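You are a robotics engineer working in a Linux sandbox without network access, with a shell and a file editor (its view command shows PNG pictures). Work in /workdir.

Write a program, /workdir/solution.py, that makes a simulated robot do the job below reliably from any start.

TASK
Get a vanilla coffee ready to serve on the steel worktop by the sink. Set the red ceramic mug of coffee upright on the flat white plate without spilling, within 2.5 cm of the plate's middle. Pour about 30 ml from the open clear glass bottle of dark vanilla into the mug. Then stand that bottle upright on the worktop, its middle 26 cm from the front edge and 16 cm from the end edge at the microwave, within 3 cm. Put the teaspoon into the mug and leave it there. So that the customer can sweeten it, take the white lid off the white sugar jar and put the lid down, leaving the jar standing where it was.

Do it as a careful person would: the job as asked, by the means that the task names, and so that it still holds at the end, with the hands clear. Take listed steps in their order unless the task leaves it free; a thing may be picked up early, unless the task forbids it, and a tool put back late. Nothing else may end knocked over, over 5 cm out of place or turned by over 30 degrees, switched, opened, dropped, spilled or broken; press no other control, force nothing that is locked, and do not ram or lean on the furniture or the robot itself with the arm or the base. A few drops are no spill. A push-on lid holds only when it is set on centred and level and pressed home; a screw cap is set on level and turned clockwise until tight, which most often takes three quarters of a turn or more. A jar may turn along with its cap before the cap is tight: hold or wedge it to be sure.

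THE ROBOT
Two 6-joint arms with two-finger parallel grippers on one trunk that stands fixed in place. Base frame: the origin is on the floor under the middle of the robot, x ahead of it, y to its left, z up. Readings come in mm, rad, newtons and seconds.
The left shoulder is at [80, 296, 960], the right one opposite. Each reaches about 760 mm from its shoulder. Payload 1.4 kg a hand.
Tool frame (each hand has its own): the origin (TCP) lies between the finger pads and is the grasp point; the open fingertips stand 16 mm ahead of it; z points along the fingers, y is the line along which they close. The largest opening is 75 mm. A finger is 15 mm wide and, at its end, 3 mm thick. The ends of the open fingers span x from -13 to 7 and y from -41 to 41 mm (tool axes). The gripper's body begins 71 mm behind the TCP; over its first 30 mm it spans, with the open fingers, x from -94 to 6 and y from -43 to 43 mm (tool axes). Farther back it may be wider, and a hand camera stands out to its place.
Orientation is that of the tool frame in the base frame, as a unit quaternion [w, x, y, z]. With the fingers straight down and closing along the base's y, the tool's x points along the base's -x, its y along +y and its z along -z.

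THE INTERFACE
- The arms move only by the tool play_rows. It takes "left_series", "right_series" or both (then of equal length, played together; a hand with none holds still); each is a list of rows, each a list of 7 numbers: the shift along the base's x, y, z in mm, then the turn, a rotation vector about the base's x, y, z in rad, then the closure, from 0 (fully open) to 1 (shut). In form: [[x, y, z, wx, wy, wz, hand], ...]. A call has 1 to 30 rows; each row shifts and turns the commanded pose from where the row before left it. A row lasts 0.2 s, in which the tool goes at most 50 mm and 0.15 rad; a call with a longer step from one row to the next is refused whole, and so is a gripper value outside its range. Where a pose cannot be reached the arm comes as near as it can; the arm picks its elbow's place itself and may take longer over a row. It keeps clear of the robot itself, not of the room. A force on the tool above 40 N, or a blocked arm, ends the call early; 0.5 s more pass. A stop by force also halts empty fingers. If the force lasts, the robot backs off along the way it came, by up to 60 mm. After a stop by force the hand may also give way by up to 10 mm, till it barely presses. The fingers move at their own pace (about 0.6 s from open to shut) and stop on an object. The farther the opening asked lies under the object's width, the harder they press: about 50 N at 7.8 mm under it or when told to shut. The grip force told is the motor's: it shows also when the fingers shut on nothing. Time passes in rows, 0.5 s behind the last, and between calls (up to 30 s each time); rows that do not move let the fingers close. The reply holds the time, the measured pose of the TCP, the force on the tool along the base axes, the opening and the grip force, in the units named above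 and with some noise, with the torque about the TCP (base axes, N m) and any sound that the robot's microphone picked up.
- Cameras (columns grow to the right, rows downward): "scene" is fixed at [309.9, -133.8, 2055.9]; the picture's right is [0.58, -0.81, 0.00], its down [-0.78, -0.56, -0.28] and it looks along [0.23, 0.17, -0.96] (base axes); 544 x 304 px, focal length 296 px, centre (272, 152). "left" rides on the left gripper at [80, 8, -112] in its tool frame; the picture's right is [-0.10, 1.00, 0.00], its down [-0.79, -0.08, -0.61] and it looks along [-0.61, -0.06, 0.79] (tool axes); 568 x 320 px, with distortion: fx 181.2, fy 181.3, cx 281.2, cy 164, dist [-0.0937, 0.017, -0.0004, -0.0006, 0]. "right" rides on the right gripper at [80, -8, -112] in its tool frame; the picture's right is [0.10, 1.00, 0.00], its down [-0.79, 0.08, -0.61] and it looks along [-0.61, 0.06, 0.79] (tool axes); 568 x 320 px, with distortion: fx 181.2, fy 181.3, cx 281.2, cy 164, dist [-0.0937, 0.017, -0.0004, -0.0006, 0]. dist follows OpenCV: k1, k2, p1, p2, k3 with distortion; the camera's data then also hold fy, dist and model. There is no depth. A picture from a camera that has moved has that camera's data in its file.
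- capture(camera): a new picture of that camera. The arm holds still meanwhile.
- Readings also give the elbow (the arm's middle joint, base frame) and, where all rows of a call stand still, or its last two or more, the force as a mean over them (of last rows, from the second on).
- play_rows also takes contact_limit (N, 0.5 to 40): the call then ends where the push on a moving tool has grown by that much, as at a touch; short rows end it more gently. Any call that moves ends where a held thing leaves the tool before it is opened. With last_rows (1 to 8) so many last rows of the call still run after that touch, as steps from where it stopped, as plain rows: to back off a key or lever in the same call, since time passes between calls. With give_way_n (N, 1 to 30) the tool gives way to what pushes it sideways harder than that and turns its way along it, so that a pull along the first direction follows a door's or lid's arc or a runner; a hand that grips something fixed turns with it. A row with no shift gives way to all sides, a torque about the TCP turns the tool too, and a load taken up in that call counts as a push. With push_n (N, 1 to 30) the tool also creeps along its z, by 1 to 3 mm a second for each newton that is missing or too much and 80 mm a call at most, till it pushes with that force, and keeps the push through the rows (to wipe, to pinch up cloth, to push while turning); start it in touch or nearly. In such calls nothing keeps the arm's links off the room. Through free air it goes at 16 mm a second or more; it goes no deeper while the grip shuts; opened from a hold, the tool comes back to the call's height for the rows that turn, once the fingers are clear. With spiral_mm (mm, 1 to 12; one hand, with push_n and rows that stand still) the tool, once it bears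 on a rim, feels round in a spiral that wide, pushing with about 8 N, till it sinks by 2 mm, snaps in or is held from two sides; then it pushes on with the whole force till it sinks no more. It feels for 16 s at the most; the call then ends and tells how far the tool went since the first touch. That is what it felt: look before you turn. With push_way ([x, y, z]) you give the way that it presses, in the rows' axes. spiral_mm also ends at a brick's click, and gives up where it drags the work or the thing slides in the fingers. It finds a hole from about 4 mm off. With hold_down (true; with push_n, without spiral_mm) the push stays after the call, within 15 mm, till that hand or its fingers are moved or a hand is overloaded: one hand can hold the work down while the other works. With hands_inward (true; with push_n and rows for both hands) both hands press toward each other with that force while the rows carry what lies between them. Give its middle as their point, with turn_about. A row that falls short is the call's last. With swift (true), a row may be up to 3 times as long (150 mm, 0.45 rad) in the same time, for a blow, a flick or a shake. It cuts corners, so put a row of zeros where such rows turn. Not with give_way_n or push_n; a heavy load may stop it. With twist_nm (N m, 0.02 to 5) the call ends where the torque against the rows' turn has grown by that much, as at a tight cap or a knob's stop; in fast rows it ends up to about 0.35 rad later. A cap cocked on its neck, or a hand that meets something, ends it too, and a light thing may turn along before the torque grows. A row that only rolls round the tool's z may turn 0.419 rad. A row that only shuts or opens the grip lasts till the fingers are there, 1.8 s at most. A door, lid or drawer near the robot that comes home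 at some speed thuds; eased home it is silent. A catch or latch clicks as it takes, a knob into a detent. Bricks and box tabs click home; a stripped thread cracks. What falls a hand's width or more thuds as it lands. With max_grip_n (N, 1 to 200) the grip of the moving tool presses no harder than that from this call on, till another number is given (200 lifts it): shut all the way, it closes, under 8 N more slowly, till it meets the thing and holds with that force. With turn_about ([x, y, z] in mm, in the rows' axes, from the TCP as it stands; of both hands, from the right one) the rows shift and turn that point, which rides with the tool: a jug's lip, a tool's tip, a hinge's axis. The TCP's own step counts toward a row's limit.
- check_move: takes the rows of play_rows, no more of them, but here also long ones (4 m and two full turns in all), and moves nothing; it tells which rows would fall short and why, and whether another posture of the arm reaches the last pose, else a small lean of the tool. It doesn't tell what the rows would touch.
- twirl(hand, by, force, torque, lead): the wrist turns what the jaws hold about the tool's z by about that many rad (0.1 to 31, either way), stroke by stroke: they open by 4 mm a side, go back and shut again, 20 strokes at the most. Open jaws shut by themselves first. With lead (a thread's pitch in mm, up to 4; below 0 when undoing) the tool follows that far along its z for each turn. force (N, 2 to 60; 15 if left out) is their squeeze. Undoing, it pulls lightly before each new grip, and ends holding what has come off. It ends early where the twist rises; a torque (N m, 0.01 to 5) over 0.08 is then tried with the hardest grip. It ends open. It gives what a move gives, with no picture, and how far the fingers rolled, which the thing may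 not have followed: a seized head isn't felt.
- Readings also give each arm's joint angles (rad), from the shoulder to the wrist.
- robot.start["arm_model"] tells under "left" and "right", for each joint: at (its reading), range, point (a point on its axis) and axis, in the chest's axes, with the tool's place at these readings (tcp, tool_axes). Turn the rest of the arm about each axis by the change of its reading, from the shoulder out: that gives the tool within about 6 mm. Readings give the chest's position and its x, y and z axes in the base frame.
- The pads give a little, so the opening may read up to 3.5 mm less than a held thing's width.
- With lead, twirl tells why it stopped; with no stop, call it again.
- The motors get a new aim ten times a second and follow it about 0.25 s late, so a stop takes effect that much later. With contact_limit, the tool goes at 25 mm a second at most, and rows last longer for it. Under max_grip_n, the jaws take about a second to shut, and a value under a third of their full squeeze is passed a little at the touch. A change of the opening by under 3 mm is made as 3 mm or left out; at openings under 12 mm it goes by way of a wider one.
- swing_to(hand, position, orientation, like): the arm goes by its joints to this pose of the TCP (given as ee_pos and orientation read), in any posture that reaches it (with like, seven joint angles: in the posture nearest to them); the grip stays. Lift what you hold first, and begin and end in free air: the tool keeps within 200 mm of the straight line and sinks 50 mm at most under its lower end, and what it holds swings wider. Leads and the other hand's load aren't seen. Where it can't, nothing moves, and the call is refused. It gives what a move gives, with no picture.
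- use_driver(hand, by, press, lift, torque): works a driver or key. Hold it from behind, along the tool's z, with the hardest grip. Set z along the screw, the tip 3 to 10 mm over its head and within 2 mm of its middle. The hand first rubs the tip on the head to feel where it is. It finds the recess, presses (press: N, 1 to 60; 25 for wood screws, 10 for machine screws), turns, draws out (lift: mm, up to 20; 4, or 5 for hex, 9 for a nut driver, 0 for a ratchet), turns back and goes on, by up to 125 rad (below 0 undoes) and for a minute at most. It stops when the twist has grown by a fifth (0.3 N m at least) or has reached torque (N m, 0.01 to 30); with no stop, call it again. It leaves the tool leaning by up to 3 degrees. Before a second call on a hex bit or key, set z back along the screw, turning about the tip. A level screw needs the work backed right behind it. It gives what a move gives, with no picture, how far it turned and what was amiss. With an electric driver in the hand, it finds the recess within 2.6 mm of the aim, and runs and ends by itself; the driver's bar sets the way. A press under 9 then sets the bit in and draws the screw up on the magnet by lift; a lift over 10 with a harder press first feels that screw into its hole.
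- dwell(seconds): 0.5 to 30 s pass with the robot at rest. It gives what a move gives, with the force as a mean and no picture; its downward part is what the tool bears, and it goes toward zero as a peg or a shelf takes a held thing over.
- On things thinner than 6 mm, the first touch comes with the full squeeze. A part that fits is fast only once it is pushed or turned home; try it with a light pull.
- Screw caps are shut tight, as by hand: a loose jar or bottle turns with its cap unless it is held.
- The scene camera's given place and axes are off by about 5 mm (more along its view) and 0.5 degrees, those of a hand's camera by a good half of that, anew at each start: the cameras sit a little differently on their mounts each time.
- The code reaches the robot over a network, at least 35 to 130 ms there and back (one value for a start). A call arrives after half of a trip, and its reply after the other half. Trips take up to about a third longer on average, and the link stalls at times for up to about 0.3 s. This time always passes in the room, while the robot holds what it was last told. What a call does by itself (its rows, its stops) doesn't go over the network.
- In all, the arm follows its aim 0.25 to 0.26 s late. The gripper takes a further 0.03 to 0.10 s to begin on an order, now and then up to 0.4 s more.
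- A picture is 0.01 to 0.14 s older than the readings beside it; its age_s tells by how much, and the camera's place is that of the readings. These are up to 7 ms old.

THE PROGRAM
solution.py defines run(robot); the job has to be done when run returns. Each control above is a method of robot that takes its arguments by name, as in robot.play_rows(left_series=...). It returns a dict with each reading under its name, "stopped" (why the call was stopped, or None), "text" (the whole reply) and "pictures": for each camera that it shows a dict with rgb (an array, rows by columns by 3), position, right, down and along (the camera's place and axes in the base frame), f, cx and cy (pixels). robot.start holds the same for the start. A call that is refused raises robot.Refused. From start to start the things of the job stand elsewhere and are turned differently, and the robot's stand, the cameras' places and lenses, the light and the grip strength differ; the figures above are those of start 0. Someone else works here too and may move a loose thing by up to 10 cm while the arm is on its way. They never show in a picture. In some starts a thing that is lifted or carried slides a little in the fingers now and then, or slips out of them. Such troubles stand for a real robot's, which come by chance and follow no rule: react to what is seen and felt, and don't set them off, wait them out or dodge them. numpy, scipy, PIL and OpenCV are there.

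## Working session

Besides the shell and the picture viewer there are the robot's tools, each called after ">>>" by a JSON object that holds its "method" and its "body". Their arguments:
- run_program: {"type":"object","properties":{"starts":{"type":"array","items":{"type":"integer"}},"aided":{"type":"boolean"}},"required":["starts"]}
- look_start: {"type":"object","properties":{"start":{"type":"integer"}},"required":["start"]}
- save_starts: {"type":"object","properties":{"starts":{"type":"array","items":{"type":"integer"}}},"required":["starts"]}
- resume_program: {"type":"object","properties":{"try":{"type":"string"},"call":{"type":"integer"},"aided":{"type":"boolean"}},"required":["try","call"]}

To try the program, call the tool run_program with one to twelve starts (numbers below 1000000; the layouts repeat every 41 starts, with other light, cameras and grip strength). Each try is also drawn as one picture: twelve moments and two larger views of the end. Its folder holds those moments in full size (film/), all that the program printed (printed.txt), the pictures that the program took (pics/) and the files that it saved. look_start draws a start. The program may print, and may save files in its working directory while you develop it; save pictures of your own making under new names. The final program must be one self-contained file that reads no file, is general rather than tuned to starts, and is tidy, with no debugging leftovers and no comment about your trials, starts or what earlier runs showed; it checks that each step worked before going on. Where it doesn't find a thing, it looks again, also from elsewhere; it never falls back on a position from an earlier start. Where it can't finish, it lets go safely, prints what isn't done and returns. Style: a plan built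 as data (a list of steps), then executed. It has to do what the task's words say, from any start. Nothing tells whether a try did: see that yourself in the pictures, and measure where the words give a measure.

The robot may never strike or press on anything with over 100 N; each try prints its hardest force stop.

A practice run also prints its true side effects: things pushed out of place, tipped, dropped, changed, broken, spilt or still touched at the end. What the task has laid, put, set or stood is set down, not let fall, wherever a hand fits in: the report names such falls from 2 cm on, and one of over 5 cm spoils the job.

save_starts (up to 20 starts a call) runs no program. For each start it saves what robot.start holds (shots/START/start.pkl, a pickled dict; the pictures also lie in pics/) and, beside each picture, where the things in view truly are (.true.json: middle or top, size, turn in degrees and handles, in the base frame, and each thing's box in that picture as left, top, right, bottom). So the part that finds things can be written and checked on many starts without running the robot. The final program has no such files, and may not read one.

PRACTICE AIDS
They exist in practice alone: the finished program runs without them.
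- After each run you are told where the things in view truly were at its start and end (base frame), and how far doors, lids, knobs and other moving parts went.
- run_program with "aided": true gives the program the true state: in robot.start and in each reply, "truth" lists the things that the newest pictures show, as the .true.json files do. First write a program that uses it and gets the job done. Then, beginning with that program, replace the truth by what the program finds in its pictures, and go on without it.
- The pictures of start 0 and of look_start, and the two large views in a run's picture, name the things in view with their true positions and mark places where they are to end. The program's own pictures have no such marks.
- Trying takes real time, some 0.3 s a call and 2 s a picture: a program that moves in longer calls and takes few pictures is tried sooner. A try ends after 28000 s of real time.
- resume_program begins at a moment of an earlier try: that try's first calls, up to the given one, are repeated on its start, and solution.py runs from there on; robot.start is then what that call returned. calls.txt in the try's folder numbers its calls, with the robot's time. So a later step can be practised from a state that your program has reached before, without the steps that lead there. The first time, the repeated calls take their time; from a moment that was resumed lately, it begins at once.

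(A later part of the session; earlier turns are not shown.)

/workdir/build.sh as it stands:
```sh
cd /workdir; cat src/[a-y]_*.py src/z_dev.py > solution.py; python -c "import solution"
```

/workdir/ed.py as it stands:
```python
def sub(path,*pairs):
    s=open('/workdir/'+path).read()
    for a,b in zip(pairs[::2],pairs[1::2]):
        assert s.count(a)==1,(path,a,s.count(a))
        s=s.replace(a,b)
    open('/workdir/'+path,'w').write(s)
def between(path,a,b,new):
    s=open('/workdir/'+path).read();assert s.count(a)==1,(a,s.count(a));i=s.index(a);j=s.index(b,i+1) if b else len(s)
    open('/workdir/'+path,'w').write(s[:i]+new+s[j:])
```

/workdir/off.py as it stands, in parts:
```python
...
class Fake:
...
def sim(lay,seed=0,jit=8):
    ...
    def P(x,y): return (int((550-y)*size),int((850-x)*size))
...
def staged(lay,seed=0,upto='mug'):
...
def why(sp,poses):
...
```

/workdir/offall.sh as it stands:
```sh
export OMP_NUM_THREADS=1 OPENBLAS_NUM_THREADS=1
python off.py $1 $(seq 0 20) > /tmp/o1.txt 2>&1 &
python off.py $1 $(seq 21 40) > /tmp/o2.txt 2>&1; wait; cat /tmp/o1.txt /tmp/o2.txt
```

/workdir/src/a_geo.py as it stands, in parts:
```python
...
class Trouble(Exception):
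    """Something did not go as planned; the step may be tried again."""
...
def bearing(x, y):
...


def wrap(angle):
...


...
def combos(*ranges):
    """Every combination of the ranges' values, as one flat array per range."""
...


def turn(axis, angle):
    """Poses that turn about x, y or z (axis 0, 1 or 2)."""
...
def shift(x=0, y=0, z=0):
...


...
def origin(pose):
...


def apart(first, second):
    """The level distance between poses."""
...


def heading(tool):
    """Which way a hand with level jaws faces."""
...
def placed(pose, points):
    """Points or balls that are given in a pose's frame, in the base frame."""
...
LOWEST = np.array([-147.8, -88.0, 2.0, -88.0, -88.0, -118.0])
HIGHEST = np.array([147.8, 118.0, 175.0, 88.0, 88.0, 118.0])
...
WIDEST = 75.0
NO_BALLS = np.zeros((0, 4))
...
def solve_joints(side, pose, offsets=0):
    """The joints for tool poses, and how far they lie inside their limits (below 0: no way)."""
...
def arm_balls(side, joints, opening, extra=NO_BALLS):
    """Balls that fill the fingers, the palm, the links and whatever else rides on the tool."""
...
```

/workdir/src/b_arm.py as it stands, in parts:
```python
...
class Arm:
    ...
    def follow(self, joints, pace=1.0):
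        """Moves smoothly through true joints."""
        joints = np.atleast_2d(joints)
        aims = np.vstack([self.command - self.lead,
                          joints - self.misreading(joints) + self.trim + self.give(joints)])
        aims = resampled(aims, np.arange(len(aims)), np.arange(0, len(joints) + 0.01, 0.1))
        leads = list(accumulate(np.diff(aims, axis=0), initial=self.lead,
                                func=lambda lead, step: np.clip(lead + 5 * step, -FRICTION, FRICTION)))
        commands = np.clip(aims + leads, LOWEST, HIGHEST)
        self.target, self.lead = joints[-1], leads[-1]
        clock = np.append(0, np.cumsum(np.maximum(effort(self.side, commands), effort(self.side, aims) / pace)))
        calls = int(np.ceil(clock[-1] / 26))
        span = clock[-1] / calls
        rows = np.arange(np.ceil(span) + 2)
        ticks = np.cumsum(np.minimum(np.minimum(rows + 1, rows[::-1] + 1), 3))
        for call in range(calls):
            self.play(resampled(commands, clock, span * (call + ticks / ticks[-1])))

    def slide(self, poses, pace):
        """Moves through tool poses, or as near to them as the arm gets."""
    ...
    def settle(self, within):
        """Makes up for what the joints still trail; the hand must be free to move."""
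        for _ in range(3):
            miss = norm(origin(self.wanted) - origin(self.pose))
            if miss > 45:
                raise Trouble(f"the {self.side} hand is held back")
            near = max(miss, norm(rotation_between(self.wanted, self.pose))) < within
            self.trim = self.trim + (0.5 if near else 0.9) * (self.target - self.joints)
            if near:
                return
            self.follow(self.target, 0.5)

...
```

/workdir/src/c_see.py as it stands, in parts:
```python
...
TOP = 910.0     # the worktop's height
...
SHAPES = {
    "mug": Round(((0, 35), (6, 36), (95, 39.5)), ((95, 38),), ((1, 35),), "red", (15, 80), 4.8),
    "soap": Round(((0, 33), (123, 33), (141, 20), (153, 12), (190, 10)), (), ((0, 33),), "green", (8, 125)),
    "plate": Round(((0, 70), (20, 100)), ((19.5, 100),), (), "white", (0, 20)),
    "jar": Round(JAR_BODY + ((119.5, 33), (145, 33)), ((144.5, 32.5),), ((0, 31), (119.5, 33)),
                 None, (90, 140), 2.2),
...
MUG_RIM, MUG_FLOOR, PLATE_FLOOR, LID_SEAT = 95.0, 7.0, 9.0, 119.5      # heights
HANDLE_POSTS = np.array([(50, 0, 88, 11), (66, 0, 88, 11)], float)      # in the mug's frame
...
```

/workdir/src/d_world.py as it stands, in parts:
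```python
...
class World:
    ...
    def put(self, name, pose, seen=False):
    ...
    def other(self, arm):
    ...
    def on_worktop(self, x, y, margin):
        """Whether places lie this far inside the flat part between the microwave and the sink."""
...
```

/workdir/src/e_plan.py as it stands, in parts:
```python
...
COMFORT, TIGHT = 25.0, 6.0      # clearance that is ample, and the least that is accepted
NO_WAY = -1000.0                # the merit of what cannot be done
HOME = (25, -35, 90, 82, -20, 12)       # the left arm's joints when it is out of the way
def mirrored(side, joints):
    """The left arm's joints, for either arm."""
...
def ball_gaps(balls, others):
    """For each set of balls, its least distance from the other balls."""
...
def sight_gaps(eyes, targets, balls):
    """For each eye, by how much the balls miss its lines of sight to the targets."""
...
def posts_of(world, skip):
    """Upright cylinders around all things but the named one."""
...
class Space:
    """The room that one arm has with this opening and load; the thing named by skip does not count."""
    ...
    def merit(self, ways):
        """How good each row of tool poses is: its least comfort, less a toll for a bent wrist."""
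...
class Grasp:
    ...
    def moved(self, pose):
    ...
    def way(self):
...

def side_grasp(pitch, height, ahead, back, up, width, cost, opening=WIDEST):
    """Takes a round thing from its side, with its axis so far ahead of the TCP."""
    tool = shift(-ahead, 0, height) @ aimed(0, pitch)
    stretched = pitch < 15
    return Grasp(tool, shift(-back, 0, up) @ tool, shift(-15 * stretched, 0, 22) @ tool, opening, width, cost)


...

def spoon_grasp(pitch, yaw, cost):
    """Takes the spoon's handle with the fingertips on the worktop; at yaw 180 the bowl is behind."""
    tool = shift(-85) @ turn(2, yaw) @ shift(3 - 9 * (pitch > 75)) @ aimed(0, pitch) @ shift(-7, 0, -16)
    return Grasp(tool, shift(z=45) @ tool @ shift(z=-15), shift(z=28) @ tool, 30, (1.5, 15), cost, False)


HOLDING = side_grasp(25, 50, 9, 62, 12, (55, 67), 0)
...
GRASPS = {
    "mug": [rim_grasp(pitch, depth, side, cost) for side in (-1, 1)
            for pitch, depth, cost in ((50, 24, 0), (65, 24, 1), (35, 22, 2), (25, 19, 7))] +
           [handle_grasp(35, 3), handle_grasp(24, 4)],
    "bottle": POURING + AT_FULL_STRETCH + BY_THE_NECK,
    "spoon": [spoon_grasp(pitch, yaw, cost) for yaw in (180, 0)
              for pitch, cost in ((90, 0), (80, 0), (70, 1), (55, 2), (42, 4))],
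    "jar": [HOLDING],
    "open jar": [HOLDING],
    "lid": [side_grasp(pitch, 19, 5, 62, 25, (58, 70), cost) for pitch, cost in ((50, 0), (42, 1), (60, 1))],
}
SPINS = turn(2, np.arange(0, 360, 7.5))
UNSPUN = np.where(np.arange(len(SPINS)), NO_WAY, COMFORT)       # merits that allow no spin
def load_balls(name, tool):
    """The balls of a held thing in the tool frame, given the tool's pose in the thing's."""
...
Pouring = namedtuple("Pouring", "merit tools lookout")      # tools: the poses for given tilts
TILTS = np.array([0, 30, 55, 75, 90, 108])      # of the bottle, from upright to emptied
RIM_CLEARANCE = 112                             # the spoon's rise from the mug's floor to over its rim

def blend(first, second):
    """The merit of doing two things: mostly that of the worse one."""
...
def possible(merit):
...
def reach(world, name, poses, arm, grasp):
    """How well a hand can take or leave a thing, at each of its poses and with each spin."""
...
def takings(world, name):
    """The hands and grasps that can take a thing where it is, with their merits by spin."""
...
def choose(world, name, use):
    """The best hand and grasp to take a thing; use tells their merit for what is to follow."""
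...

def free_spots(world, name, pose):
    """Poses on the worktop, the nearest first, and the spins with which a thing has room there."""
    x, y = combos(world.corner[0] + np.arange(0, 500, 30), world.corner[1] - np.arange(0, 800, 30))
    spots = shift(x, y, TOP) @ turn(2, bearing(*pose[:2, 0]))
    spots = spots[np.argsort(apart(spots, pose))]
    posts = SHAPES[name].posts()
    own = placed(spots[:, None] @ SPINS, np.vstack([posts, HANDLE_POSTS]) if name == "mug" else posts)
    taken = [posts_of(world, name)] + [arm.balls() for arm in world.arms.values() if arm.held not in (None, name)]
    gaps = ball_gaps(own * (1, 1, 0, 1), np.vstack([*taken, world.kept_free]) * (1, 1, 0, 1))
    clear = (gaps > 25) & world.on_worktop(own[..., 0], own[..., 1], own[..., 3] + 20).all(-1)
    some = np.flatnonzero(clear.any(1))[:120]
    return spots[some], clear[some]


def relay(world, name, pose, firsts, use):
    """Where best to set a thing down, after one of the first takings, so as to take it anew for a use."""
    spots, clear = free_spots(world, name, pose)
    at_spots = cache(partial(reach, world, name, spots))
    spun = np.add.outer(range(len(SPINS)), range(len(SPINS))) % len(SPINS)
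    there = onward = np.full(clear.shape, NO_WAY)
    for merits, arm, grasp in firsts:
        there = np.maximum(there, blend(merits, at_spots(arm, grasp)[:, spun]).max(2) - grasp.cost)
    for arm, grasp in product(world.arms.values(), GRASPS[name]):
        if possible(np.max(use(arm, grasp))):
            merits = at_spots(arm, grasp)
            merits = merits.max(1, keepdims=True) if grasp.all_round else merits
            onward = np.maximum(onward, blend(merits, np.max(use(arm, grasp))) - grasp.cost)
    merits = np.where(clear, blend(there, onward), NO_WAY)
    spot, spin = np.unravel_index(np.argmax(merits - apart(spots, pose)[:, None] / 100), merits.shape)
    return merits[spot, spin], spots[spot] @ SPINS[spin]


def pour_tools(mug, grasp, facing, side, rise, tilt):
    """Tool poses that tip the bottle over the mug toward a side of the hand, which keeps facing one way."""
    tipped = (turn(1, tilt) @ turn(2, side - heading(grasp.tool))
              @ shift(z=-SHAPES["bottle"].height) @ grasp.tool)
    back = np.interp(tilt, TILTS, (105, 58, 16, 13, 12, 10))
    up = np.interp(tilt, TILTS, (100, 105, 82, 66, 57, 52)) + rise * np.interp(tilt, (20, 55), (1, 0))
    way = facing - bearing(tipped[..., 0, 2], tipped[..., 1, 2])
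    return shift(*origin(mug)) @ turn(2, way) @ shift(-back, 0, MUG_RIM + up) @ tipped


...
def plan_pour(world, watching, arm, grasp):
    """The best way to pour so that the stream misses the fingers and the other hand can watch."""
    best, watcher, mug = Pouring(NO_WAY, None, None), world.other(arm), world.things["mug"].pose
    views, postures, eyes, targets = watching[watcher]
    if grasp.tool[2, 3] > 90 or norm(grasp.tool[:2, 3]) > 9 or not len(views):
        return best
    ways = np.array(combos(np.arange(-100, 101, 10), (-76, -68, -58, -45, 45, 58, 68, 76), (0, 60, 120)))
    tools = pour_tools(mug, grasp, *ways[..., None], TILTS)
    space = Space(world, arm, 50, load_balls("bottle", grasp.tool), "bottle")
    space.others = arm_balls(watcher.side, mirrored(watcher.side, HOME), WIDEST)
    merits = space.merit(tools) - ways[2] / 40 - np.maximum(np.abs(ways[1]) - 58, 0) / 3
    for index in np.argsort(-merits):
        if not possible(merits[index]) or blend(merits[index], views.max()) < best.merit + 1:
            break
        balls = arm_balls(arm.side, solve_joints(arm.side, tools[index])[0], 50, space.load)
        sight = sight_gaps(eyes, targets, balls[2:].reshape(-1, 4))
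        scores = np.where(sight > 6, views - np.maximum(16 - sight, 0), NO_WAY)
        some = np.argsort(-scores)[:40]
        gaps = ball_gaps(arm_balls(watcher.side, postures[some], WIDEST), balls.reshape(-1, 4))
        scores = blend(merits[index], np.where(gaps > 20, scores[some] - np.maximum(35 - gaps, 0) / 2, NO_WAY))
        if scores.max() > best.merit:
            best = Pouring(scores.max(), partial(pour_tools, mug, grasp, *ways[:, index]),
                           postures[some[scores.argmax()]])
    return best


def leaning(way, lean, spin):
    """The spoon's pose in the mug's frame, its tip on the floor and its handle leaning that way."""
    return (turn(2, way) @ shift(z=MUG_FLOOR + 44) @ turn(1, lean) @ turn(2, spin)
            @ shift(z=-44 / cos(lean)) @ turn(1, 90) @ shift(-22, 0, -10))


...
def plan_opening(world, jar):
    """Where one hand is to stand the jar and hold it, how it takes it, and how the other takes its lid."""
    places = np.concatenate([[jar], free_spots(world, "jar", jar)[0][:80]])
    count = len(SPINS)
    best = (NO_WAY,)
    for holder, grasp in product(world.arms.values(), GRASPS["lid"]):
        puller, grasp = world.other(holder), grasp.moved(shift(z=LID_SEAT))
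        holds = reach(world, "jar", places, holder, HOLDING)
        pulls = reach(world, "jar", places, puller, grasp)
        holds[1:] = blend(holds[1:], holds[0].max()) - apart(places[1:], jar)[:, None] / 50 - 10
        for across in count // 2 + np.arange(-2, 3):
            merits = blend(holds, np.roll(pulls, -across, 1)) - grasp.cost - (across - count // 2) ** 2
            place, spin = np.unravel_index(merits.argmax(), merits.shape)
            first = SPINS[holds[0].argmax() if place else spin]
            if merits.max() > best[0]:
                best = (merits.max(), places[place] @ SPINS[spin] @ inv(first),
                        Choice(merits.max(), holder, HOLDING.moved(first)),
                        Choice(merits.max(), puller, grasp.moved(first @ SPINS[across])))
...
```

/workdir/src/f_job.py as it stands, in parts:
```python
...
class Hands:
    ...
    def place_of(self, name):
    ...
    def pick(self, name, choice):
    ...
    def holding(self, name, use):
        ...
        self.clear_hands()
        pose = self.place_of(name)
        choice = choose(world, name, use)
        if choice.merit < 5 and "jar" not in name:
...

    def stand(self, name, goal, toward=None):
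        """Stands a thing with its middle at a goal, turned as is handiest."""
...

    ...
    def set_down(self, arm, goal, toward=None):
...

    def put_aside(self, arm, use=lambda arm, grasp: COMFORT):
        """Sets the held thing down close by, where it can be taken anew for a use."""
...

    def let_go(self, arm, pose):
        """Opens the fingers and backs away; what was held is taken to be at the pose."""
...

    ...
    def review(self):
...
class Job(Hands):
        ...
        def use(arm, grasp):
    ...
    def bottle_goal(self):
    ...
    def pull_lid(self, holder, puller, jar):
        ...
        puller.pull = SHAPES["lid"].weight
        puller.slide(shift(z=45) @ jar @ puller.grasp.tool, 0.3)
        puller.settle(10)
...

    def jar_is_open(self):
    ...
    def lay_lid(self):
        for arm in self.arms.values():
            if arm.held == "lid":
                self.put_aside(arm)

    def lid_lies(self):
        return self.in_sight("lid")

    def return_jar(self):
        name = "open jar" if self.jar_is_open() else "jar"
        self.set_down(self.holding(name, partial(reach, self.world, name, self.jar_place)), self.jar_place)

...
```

```bash
cd /workdir; python - <<'E'
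from ed import *
sub('src/b_arm.py','''        joints = np.atleast_2d(joints)
''','''        joints = np.clip(np.atleast_2d(joints), LOWEST + self.offsets, HIGHEST + self.offsets)
''','''            self.trim = self.trim + (0.5 if near else 0.9) * (self.target - self.joints)
''','''            self.trim = np.clip(self.trim + (0.5 if near else 0.9) * (self.target - self.joints), -4, 4)
''')
sub('src/e_plan.py','''def side_grasp(pitch, height, ahead, back, up, width, cost, opening=WIDEST):''','''def side_grasp(pitch, height, ahead, back, up, width, cost, opening=WIDEST, lift=22):''',
'shift(-15 * stretched, 0, 22) @ tool','shift(-15 * stretched, 0, lift) @ tool',
'''[side_grasp(pitch, 19, 5, 62, 25, (58, 70), cost) for pitch, cost in ((50, 0), (42, 1), (60, 1))]''',
'''[side_grasp(pitch, 19, 5, 62, 25, (58, 70), cost, lift=42) for pitch, cost in ((50, 0), (42, 1), (60, 1))]''')
between('src/e_plan.py','''    ways = np.array(combos(np.arange(-100''','def leaning','''    ways = np.array(combos(np.arange(-100, 101, 10), (-76, -68, -58, -45, 45, 58, 68, 76), RISES))
    tools = pour_tools(mug, grasp, *ways[..., None], TILTS)
    space = Space(world, arm, 50, load_balls("bottle", grasp.tool), "bottle")
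    space.others = arm_balls(watcher.side, mirrored(watcher.side, HOME), WIDEST)
    merits = space.merit(tools) - ways[2] / 40 - np.maximum(np.abs(ways[1]) - 58, 0) / 3
    merits[merits < merits.reshape(-1, len(RISES)).max(1).repeat(len(RISES))] = NO_WAY
    for index in np.argsort(-merits):
        some = np.flatnonzero(blend(merits[index], views) > best.merit + 1)
        if not possible(merits[index]) or not len(some):
            break
        balls = arm_balls(arm.side, solve_joints(arm.side, tools[index])[0], 50, space.load)
        sight = sight_gaps(eyes[some], targets[some], balls[2:].reshape(-1, 4))
        scores = np.where(sight > 6, views[some] - np.maximum(16 - sight, 0), NO_WAY)
        first = np.argsort(-scores)[:40]
        gaps = ball_gaps(arm_balls(watcher.side, postures[some[first]], WIDEST), balls.reshape(-1, 4))
        scores = blend(merits[index], np.where(gaps > 20, scores[first] - np.maximum(35 - gaps, 0) / 2, NO_WAY))
        if scores.max() > best.merit:
            best = Pouring(scores.max(), partial(pour_tools, mug, grasp, *ways[:, index]),
                           postures[some[first][scores.argmax()]])
    return best


''')
sub('src/e_plan.py','''RIM_CLEARANCE = 112''','''RISES = (0, 60, 120)                            # how much higher it may have to begin tipping
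RIM_CLEARANCE = 112''')
sub('src/f_job.py','puller.slide(shift(z=45) @ jar @ puller.grasp.tool, 0.3)','puller.slide(jar @ puller.grasp.lifted, 0.3)')
E
cat > dbg2.py <<'E'
from off import *
for lay in map(int,sys.argv[1:]):
    j,w,L,R=staged(lay);w.put('bottle',j.bottle_goal(),True)
    sp=w.things['spoon'].pose;print(lay,origin(sp),bearing(*sp[:2,0]))
    print([(a.side[0],GRASPS['spoon'].index(g),round(m.max())) for m,a,g in takings(w,'spoon')])
    spots,clear=free_spots(w,'spoon',sp);print(len(spots),clear.sum())
    for a in(L,R):
        for k in(0,1,2):
            g=GRASPS['spoon'][k];m=reach(w,'spoon',spots,a,g);ok=(m>-100)&clear
            print(a.side,k,(m>-100).sum(),ok.sum(),[(tuple(origin(spots[i])[:2].astype(int).tolist()),int(wrap(bearing(*sp[:2,0])+s*7.5))) for i,s in np.argwhere(ok)[::max(1,ok.sum()//5)]])
E
python dbg2.py 4 8; python off.py 0 7 10 26
```

```text
4 [536.5 -57.9 910. ] -87.0
[('l', 9, 23)]
120 2355
left 0 19 0 []
left 1 0 0 []
left 2 0 0 []
right 0 12 0 []
right 1 0 0 []
right 2 0 0 []
8 [490.3  23.1 910. ] -86.0
[('l', 7, 6), ('l', 8, 23), ('l', 9, 23)]
120 2316
left 0 22 0 []
left 1 0 0 []
left 2 0 0 []
right 0 1 0 []
right 1 0 0 []
right 2 0 0 []
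 7 mugR50:25 botL17:15 spoR90:12 jarR25:7 jarL50:7 | 105 839 23s
10 mugR35:23 botL-6:16 botR22:16 spoR90:11 jarR25:14 jarL42:14 | 110 898 13s
26 mugR50:25 botL17:14 spoR90:11 jarR25:14 jarL50:14 | 95 736 28s
```

```bash
cd /workdir; cat > dbg4.py <<'E'
from off import *
for p in(90,80,70,66,62,58,55,42):
    g=spoon_grasp(p,180,0);best=[]
    for yaw in(180,150,120,90,60,0):
        x=np.arange(300,800,2.);P=shift(x,300,TOP)@turn(2,yaw)@shift(85);q,room=solve_joints('left',P[:,None]@g.way());ok=(room>.3).all(1)
        best.append(int(x[ok].max()) if ok.any() else None)
    print(p,'max x of grasp point by spoon yaw',best)
for lay in(4,8):
    j,w,L,R=staged(lay);w.put('bottle',j.bottle_goal(),True)
    for along in(-85,-95,-102):
      for leans in((8,16,24),(24,30)):
        out=[]
        for p in(70,66,62,58,55):
            g=spoon_grasp(p,180,0).moved(shift(along+85));way,lean,spin=combos(np.arange(0,360,15),leans,np.arange(0,360,20))
            sp=shift(*origin(w.things['mug'].pose))@leaning(way,lean,spin);t=sp@g.tool
            ways=np.stack([t,shift(z=56)@t,shift(z=112)@t,sp@g.standoff],1)
            out.append([round(Space(w,a,30,skip='spoon').merit(ways).max()) for a in(L,R)])
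        print(lay,along,leans,out)
E
python dbg4.py
```

```text
90 max x of grasp point by spoon yaw [432, 438, 454, 476, 498, None]
80 max x of grasp point by spoon yaw [510, 508, 496, 470, None, None]
70 max x of grasp point by spoon yaw [562, 556, 528, 462, None, None]
66 max x of grasp point by spoon yaw [584, 574, 542, 456, None, None]
62 max x of grasp point by spoon yaw [604, 592, 554, 448, None, None]
58 max x of grasp point by spoon yaw [626, 612, 568, 436, None, None]
55 max x of grasp point by spoon yaw [644, 626, 576, 422, None, None]
42 max x of grasp point by spoon yaw [712, 688, 610, None, None, None]
4 -85 (8, 16, 24) [[8, -1000], [-1000, -1000], [-1000, -1000], [-1000, -1000], [-1000, -1000]]
4 -85 (24, 30) [[8, -1000], [-1000, -1000], [-1000, -1000], [-1000, -1000], [-1000, -1000]]
4 -95 (8, 16, 24) [[15, 10], [6, 6], [-1000, -1000], [-1000, -1000], [-1000, -1000]]
4 -95 (24, 30) [[15, 10], [8, 6], [-1000, -1000], [-1000, -1000], [-1000, -1000]]
4 -102 (8, 16, 24) [[16, 16], [13, 9], [-1000, -1000], [-1000, -1000], [-1000, -1000]]
4 -102 (24, 30) [[16, 16], [13, 10], [10, -1000], [-1000, -1000], [-1000, -1000]]
8 -85 (8, 16, 24) [[8, -1000], [-1000, -1000], [-1000, -1000], [-1000, -1000], [-1000, -1000]]
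8 -85 (24, 30) [[8, -1000], [-1000, -1000], [-1000, -1000], [-1000, -1000], [-1000, -1000]]
8 -95 (8, 16, 24) [[10, -1000], [6, -1000], [-1000, -1000], [-1000, -1000], [-1000, -1000]]
8 -95 (24, 30) [[10, -1000], [6, -1000], [-1000, -1000], [-1000, -1000], [-1000, -1000]]
8 -102 (8, 16, 24) [[16, -1000], [12, -1000], [-1000, -1000], [-1000, -1000], [-1000, -1000]]
8 -102 (24, 30) [[16, -1000], [12, -1000], [9, -1000], [-1000, -1000], [-1000, -1000]]
```

```bash
cd /workdir; python - <<'E'
from ed import *
between('src/e_plan.py','def free_spots(','def pour_tools','''def free_spots(world, name, pose):
    """Poses on the worktop, the nearest first, and the spins with which a thing has room there."""
    posts, margin = SHAPES[name].posts(), 8 if name == "spoon" else 20
    x, y = combos(np.arange(world.corner[0] + SHAPES[name].radius + margin + 7, 800, 30),
                  world.corner[1] - np.arange(0, 800, 30))
    spots = shift(x, y, TOP) @ turn(2, bearing(*pose[:2, 0]))
    spots = spots[np.argsort(apart(spots, pose))]
    own = placed(spots[:, None] @ SPINS, np.vstack([posts, HANDLE_POSTS]) if name == "mug" else posts)
    taken = [posts_of(world, name)] + [arm.balls() for arm in world.arms.values() if arm.held not in (None, name)]
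    gaps = ball_gaps(own * (1, 1, 0, 1), np.vstack([*taken, world.kept_free]) * (1, 1, 0, 1))
    clear = (gaps > 25) & world.on_worktop(own[..., 0], own[..., 1], own[..., 3] + margin).all(-1)
    some = np.flatnonzero(clear.any(1))[:200 if name == "spoon" else 120]
    return spots[some], clear[some]


def relay(world, name, pose, firsts, use):
    """Where best to set a thing down, after one of the first takings, so as to take it anew for a use."""
    spots, clear = free_spots(world, name, pose)
    at_spots = cache(partial(reach, world, name, spots))

    def onward(use):
        best = np.full(clear.shape, NO_WAY)
        for arm, grasp in product(world.arms.values(), GRASPS[name]):
            if possible(worth := np.max(use(arm, grasp))):
                merits = at_spots(arm, grasp)
                merits = merits.max(1, keepdims=True) if grasp.all_round else merits
                best = np.maximum(best, blend(merits, worth) - grasp.cost)
        return np.where(clear, best, NO_WAY)

    there, direct = np.full(clear.shape, NO_WAY), onward(use)
    spun = np.add.outer(range(len(SPINS)), range(len(SPINS))) % len(SPINS)
    for merits, arm, grasp in firsts:
        there = np.maximum(there, blend(merits, at_spots(arm, grasp)[:, spun]).max(2) - grasp.cost)
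    merits = blend(there, direct)
    if merits.max() < 5:        # it may go better by way of two places
        merits = np.maximum(merits, blend(there, onward(lambda *how: blend(at_spots(*how), direct).max())) - 6)
    spot, spin = np.unravel_index(np.argmax(merits - apart(spots, pose)[:, None] / 100), merits.shape)
    return merits[spot, spin], spots[spot] @ SPINS[spin]


''')
sub('src/e_plan.py','''def spoon_grasp(pitch, yaw, cost):''','''def spoon_grasp(pitch, yaw, along, cost):''','tool = shift(-85) @','tool = shift(-along) @',
'''    "spoon": [spoon_grasp(pitch, yaw, cost) for yaw in (180, 0)
              for pitch, cost in ((90, 0), (80, 0), (70, 1), (55, 2), (42, 4))],''',
'''    "spoon": [spoon_grasp(pitch, yaw, 85, cost) for yaw in (180, 0)
              for pitch, cost in ((90, 0), (80, 0), (70, 1), (55, 2), (42, 4))] +
             [spoon_grasp(70, 180, 100, 5), spoon_grasp(64, 180, 101, 6)],''')
between('src/f_job.py','''        pose = self.place_of(name)
        choice = choose''','''    def stand(self''','''        for relays_left in (2, 1, 0):
            pose, choice = self.place_of(name), choose(world, name, use)
            if choice.merit >= 5 or "jar" in name or not relays_left:
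                break
            merit, spot = relay(world, name, pose, takings(world, name), use)
            if not possible(merit) or merit < choice.merit + 5:
                break
            self.set_down(self.pick(name, choose(world, name, partial(reach, world, name, spot))), spot)
            self.review()
        return self.pick(name, choice)

''')
E
bash offall.sh 0
```

```text
 0 mugL35:22 botL10:13 spoR70:23 spoL70:15 jarR25:14 jarL50:14 | 110 858 15s
 1 mugR50:25 botL17:12 botL45:22 spoR70:17 jarR25:5 jarL50:5 | 119 874 15s
 2 mugR50:25 botL17:17 spoR80:8 jarR25:5 jarL50:5 | 106 853 12s
 3 mugR25:18 botL10:10 spoR90:12 jarR25:4 jarL50:4 | 109 915 9s
 4 mugR35:23 mugL35:10 botL10:9 spoL42:18 spoL90:9 jarL25:-1 jarR42:-1 | 136 1130 12s
 5 mugR35:23 botL30:20 botL22:14 spoR70:17 jarR25:6 jarL50:6 | 121 983 21s
 6 mugR35:23 botL17:19 botR22:17 spoR80:9 jarR25:14 jarL50:14 | 110 897 15s
 7 mugR50:25 botL17:15 spoR70:17 jarR25:7 jarL50:7 | 105 835 25s
 8 mugL24:8 botL17:9 spoL55:20 spoL90:7 FAIL take the lid: the two hands cannot meet at the jar | 83 699 6s
 9 mugR35:23 botL-6:8 botL17:14 spoR90:24 spoR70:17 jarR25:5 jarL50:5 | 135 1090 21s
10 mugR35:23 botL-6:16 botR22:16 spoR90:11 jarR25:14 jarL42:14 | 111 924 12s
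11 mugR35:23 botL22:18 spoR90:11 jarR25:6 jarL50:6 | 107 873 7s
12 mugR35:23 botR22:15 botL45:22 spoR70:17 jarR25:5 jarL50:5 | 119 938 9s
13 mugR35:23 botL17:14 spoR90:11 jarR25:15 jarL50:15 | 96 798 6s
14 mugR50:25 botL17:17 spoR70:17 jarR25:5 jarL50:5 | 106 818 9s
15 mugR35:23 botL28:18 spoL55:22 spoL70:17 jarR25:6 jarL50:6 | 122 940 8s
16 mugR50:25 botL13:16 spoR42:19 spoR70:17 jarL25:15 jarR50:15 | 110 792 11s
17 mugR25:18 botR22:17 spoR70:16 jarL25:15 jarR50:15 | 97 816 6s
18 mugR35:22 botL17:19 spoR55:22 spoR70:17 jarR25:15 jarL50:15 | 112 874 8s
19 mugR35:23 botL13:12 spoL55:22 spoR70:17 jarR25:11 jarL50:11 | 110 849 10s
20 mugR50:25 botL22:15 spoR90:11 jarL25:9 jarR42:9 | 96 782 5s
21 mugR35:23 botL17:14 spoR70:15 jarL25:15 jarR50:15 | 95 698 8s
22 mugR50:25 botL17:16 spoR70:17 jarR25:11 jarL50:11 | 96 744 14s
23 mugR35:23 botR22:14 botL22:22 spoR70:15 jarR25:6 jarL50:6 | 119 959 17s
24 mugR50:25 botL17:16 spoR70:15 jarR25:6 jarL50:6 | 106 830 20s
25 mugR50:25 botL-6:16 botR22:17 spoR80:7 jarL25:15 jarR50:15 | 115 1022 13s
26 mugR50:25 botL17:14 spoR70:17 jarR25:14 jarL50:14 | 95 724 29s
27 mugR35:23 botL-6:10 botR22:18 spoR70:17 jarL25:15 jarR50:15 | 109 889 15s
28 mugR50:25 botL22:19 spoR90:12 jarR25:6 jarL50:6 | 104 828 10s
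29 mugR50:23 mugR35:12 botL22:24 botR10:10 botL22:25 spoR70:23 spoR90:11 jarR25:13 jarL42:13 | 156 1237 29s
30 mugR35:23 botR-6:7 botL17:12 spoR70:17 jarL25:4 jarR50:4 | 123 1022 19s
31 mugL25:6 botL22:13 spoL90:10 jarR25:9 jarL42:9 | 96 821 7s
32 mugR35:23 botL10:7 spoR80:24 spoR70:16 jarR25:15 jarL50:15 | 109 815 8s
33 mugR50:25 botL30:20 botL17:18 spoR70:16 jarR25:6 jarL50:6 | 119 907 14s
34 mugR50:25 botL22:9 botL45:22 spoR70:17 jarR25:-0 jarL42:-0 | 121 972 11s
35 mugR35:23 botL17:17 spoR90:24 spoR70:17 jarR25:5 jarL50:5 | 122 965 12s
36 mugR50:25 botL17:17 spoR70:17 jarL25:13 jarR42:13 | 95 724 7s
37 mugR25:18 botL-6:16 botR22:13 spoR70:19 spoR70:16 jarL25:9 jarR42:9 | 127 1064 11s
38 mugL35:23 botL10:11 spoR42:17 spoL70:16 jarR25:10 jarL42:10 | 111 864 9s
39 mugR50:25 botL17:16 spoR70:9 jarR25:14 jarL50:14 | 95 707 6s
40 mugR35:23 botL22:16 spoR70:17 jarR25:15 jarL50:15 | 95 699 6s
```

```bash
cd /workdir; cat > dbg2.py <<'E'
from off import *
for lay in map(int,sys.argv[1:]):
    j,w,L,R=staged(lay);w.put('bottle',j.bottle_goal(),True);del w.things['spoon']
    jar=w.things['jar'].pose;places=free_spots(w,'jar',jar)[0]
    print(lay,[(a.side,reach(w,'jar',jar,a,HOLDING).max().round()) for a in(L,R)])
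    for h,p in((L,R),(R,L)):
        H=reach(w,'jar',places,h,HOLDING);P=np.max([reach(w,'jar',places,p,g.moved(shift(z=LID_SEAT))) for g in GRASPS['lid']],0)
        for i in np.flatnonzero((H.max(1)>0)&(P.max(1)>0)):
            a=wrap(np.flatnonzero(H[i]>0)*7.5);b=wrap(np.flatnonzero(P[i]>0)*7.5)
            if origin(places[i])[0]<560: print(h.side,i,origin(places[i])[:2],a.min(),a.max(),b.min(),b.max(),max(abs(x-y) for x in a for y in b))
E
python dbg2.py 8
```

```text
8 [('left', np.float64(25.0)), ('right', np.float64(-1000.0))]
left 88 [510.  30.] -97.5 30.0 15.0 60.0 157.5
left 91 [540.   0.] -90.0 30.0 15.0 45.0 135.0
left 92 [510.   0.] -97.5 30.0 0.0 67.5 165.0
left 96 [540. -30.] -90.0 22.5 0.0 52.5 142.5
left 98 [510. -30.] -97.5 22.5 -7.5 67.5 165.0
left 100 [540. -60.] -90.0 15.0 -7.5 60.0 150.0
left 101 [510. -60.] -97.5 22.5 -15.0 75.0 172.5
left 103 [540. -90.] -90.0 15.0 -15.0 60.0 150.0
left 105 [510. -90.] -97.5 15.0 -22.5 75.0 172.5
right 21 [510. 240.] 30.0 67.5 -60.0 45.0 127.5
right 25 [540. 210.] 30.0 67.5 -60.0 37.5 127.5
right 32 [510. 210.] 15.0 82.5 -67.5 45.0 150.0
right 39 [540. 180.] 15.0 75.0 -60.0 37.5 135.0
right 44 [510. 180.] 7.5 82.5 -67.5 37.5 150.0
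right 54 [540. 150.] 7.5 82.5 -60.0 30.0 142.5
right 55 [510. 150.] 0.0 90.0 -75.0 37.5 165.0
right 64 [540. 120.] -7.5 90.0 -60.0 22.5 150.0
right 65 [510. 120.] -7.5 97.5 -75.0 30.0 172.5
right 74 [540.  90.] -15.0 90.0 -60.0 15.0 150.0
right 75 [510.  90.] -15.0 97.5 -75.0 22.5 172.5
right 83 [540.  60.] -15.0 90.0 -60.0 7.5 150.0
right 85 [510.  60.] -22.5 97.5 -75.0 15.0 172.5
right 87 [540.  30.] -22.5 90.0 -52.5 0.0 142.5
right 88 [510.  30.] -22.5 97.5 -67.5 7.5 165.0
right 91 [540.   0.] -30.0 90.0 -45.0 -15.0 135.0
right 92 [510.   0.] -30.0 97.5 -67.5 0.0 165.0
right 98 [510. -30.] -30.0 90.0 -60.0 -15.0 150.0
```

```bash
cd /workdir; sed -i 's/free_spots(world, "jar", jar)\[0\]\[:80\]/free_spots(world, "jar", jar)[0]/; s/\[:200 if name == "spoon" else 120\]/[:200 if name == "spoon" else 140]/' src/e_plan.py; bash offall.sh 1 | cut -c1-130
```

```text
 0 mugL35:22 botL17:12 spoR70:23 spoL70:14 jarR25:14 jarL50:14 | 110 832 9s
 1 mugR50:25 botL22:17 botL45:22 spoR70:17 jarR25:5 jarL50:5 | 119 881 8s
 2 mugR50:25 botL28:16 spoR80:8 jarR25:5 jarL50:5 | 107 871 8s
 3 mugR25:18 botL10:10 spoR90:11 jarR25:4 jarL50:4 | 109 914 6s
 4 mugR35:23 mugL35:10 botL10:10 spoL42:19 spoR70:22 spoR90:8 jarL25:-1 jarR42:-1 | 154 1268 9s
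 5 mugR35:21 botL30:20 botL22:14 spoR70:17 jarR25:6 jarL50:6 | 123 970 14s
 6 mugR35:23 botL17:21 botR22:17 spoR70:13 jarR25:14 jarL42:14 | 110 881 11s
 7 mugR50:25 botR17:15 spoR70:17 jarR25:7 jarL50:7 | 106 860 11s
 8 mugL24:9 botL17:9 spoL55:21 spoL90:9 jarL25:-2 jarR42:-2 FAIL put the lid : there is no place for the lid | 106 848 6s
 9 mugR35:23 botL-6:16 botL17:14 spoR90:24 spoR70:17 jarR25:5 jarL50:5 | 138 1086 20s
10 mugR35:23 botL-6:16 botR22:16 spoR90:10 jarR25:15 jarL50:15 | 110 936 11s
11 mugR35:23 botL22:19 spoR90:11 jarR25:5 jarL50:5 | 106 836 7s
12 mugR35:23 botR22:17 botL45:22 spoR70:17 jarR25:5 jarL50:5 | 119 933 10s
13 mugR35:23 botL22:14 spoR70:12 jarR25:13 jarL42:13 | 98 850 7s
14 mugR50:25 botL22:16 spoR70:17 jarR25:5 jarL50:5 | 107 842 9s
15 mugR35:23 botL17:16 spoL55:22 spoL70:17 jarR25:6 jarL50:6 | 122 945 10s
16 mugR50:25 botL17:17 spoR55:20 spoR70:17 jarL25:15 jarR50:15 | 110 799 14s
17 mugR25:18 botR22:17 spoR70:16 jarL25:15 jarR50:15 | 97 815 9s
18 mugR25:18 botL22:17 spoR42:19 spoR70:17 jarR25:15 jarL50:15 | 111 856 9s
19 mugR35:23 botL13:11 spoL55:22 spoR70:17 jarR25:11 jarL50:11 | 111 899 13s
20 mugR50:25 botL17:11 spoR90:11 jarR25:7 jarL50:7 | 109 895 6s
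21 mugR35:23 botL17:14 spoR70:17 jarL25:15 jarR50:15 | 94 699 6s
22 mugR50:25 botL22:16 spoR70:17 jarR25:11 jarL50:11 | 98 791 8s
23 mugR35:23 botR17:13 spoR70:16 jarL25:6 jarR50:6 | 108 925 8s
24 mugR50:25 botL22:21 spoR70:17 jarR25:6 jarL50:6 | 106 826 7s
25 mugR50:25 botL-6:13 botR22:18 spoR80:8 jarL25:15 jarR50:15 | 112 962 9s
26 mugR50:25 botL17:16 spoR70:17 jarR25:14 jarL50:14 | 96 745 9s
27 mugR35:23 botL-6:1 botR22:16 spoR70:17 jarL25:15 jarR50:15 | 111 920 16s
28 mugR50:25 botL22:20 spoR90:12 jarR25:6 jarL50:6 | 104 835 8s
29 mugR50:23 mugR35:12 botL22:24 botR10:8 botL22:25 spoR70:23 spoR90:12 jarR25:13 jarL42:13 | 154 1214 21s
30 mugR35:23 botR-6:5 botR22:14 botL30:19 spoR70:17 jarL25:4 jarR50:4 | 135 1073 18s
31 mugR35:23 mugL35:22 botL17:8 spoR70:23 spoL70:15 jarR25:10 jarL42:10 | 127 1047 14s
32 mugR35:23 botL10:12 spoR80:24 spoR70:17 jarR25:14 jarL42:14 | 109 814 9s
33 mugR50:25 botL10:5 spoR70:16 jarR25:6 jarL50:6 | 107 842 6s
34 mugR50:25 botL22:7 botL45:22 spoR70:17 jarR25:-0 jarL42:-0 | 123 1035 14s
35 mugR35:23 botL22:19 spoR90:23 spoR70:17 jarR25:5 jarL50:5 | 122 981 12s
36 mugR50:25 botL17:16 spoR70:17 jarL25:13 jarR42:13 | 95 725 10s
37 mugR25:18 botL-6:16 botR22:13 spoR70:18 spoR70:16 jarL25:7 jarR42:7 | 127 1079 16s
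38 mugL35:23 botL10:9 spoL42:19 spoL70:16 jarR25:10 jarL42:10 | 110 859 11s
39 mugR50:25 botL17:18 spoR80:8 jarR25:14 jarL50:14 | 95 709 7s
40 mugR35:23 botL22:16 spoR70:17 jarR25:15 jarL50:15 | 95 694 9s
```

```bash
cd /workdir; python - <<'E'
from ed import *
sub('src/e_plan.py','''    taken = [posts_of(world, name)] + [arm.balls() for arm in world.arms.values() if arm.held not in (None, name)]
    gaps = ball_gaps(own * (1, 1, 0, 1), np.vstack([*taken, world.kept_free]) * (1, 1, 0, 1))
''','''    busy = np.vstack([world.kept_free] + [arm.balls() for arm in world.arms.values() if arm.held not in (None, name)])
    taken = np.vstack([posts_of(world, name), busy[busy[:, 2] < TOP + 100]])
    gaps = ball_gaps(own * (1, 1, 0, 1), taken * (1, 1, 0, 1))
''')
E
python off.py 1 8; python off.py 2 8 4; bash build.sh; python -m pyflakes solution.py 2>/dev/null | head
```

```text
 8 mugL24:9 botL17:9 spoL55:21 spoL90:9 jarL25:-2 jarR42:-2 FAIL put the lid : there is no place for the lid | 106 848 6s
 8 mugL24:9 botL17:9 spoL55:21 spoL90:9 jarL25:-2 jarR42:-2 FAIL put the lid : there is no place for the lid | 107 850 7s
 4 mugR35:23 mugL35:10 botL10:7 spoL42:11 spoL90:11 jarL25:-1 jarR42:-1 | 140 1219 9s
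```

```bash
cd /workdir; cat > dbg2.py <<'E'
from off import *
j,s=sim(8,1);w=j.world;a=[a for a in w.arms.values() if a.held=='lid'][0]
print(a.side,origin(a.held_pose),heading(a.pose));spots,clear=free_spots(w,'lid',a.held_pose);m=reach(w,'lid',spots,a,a.grasp)
sp=Space(w,a,75,skip='lid')
for i in range(14): print(origin(spots[i])[:2],m[i].max(),[why(sp,spots[i]@turn(2,s-heading(a.pose))@a.grasp.way()) for s in(-30,0,20,40,60)])
print(m.max())
E
python dbg2.py
```

```text
right [ 510.   -90.  1071.5] 74.99999997372738
[630. -90.] -1000.0 ['far22', 'arm:-27', 'arm:-24', 'arm:-14', 'far0']
[510. 150.] -1000.0 ['j4', 'far37', 'far4', 'arm:-57', 'arm:-56']
[540. 150.] -1000.0 ['j4', 'far52', 'far22', 'far9', 'far16']
[570. 150.] -1000.0 ['far145', 'far69', 'far40', 'far30', 'far38']
[780. -90.] -1000.0 ['far144', 'far101', 'far95', 'far108', 'far139']
[540. 180.] -1000.0 ['j4', 'far75', 'far43', 'far29', 'far34']
[570. 180.] -1000.0 ['far169', 'far92', 'far61', 'far49', 'far55']
[600. 180.] -1000.0 ['far185', 'far109', 'far80', 'far69', 'far77']
[630. 210.] -1000.0 ['far224', 'far149', 'far120', 'far109', 'far116']
[660. 210.] -1000.0 ['far241', 'far167', 'far140', 'far130', 'far139']
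[660. 240.] -1000.0 ['far264', 'far189', 'far160', 'far149', 'far156']
[690. 240.] -1000.0 ['far281', 'far208', 'far180', 'far171', 'far179']
[660. 270.] -1000.0 ['far288', 'far211', 'far181', 'far169', 'far175']
[720. 240.] -1000.0 ['far299', 'far227', 'far201', 'far193', 'far202']
-1000.0
```

```bash
cd /workdir; python - <<'E'
from ed import *
between('src/f_job.py','    def put_aside(','    def let_go','''    def place_aside(self, arm, use=lambda arm, grasp: COMFORT):
        """A place close by for the held thing, where it can be taken anew for a use; None if there is none."""
        merit, spot = relay(self.world, arm.held, arm.held_pose, [(UNSPUN, arm, arm.grasp)], use)
        return spot if possible(merit) else None

    def put_aside(self, arm, *use):
        spot = self.place_aside(arm, *use)
        if spot is None:
            raise Trouble(f"there is no place for the {arm.held}")
        self.set_down(arm, spot)
        self.review()

''')
sub('src/f_job.py','''            if arm.held == "lid":
''','''            if arm.held == "lid":
                if self.world.other(arm).held and self.place_aside(arm) is None:
                    self.return_jar()
                    self.review()
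''','''        name = "open jar" if self.jar_is_open() else "jar"
''','''        name, self.world.kept_free = "open jar" if self.jar_is_open() else "jar", NO_BALLS
''')
E
python off.py 1 8; python off.py 2 8 ; bash build.sh
```

```text
 8 mugL24:9 botL17:9 spoL55:21 spoL90:9 jarL25:-2 jarR42:-2 | 122 1014 7s
 8 mugL24:9 botL17:9 spoL55:21 spoL90:9 jarL25:-2 jarR42:-2 | 123 1016 7s
```

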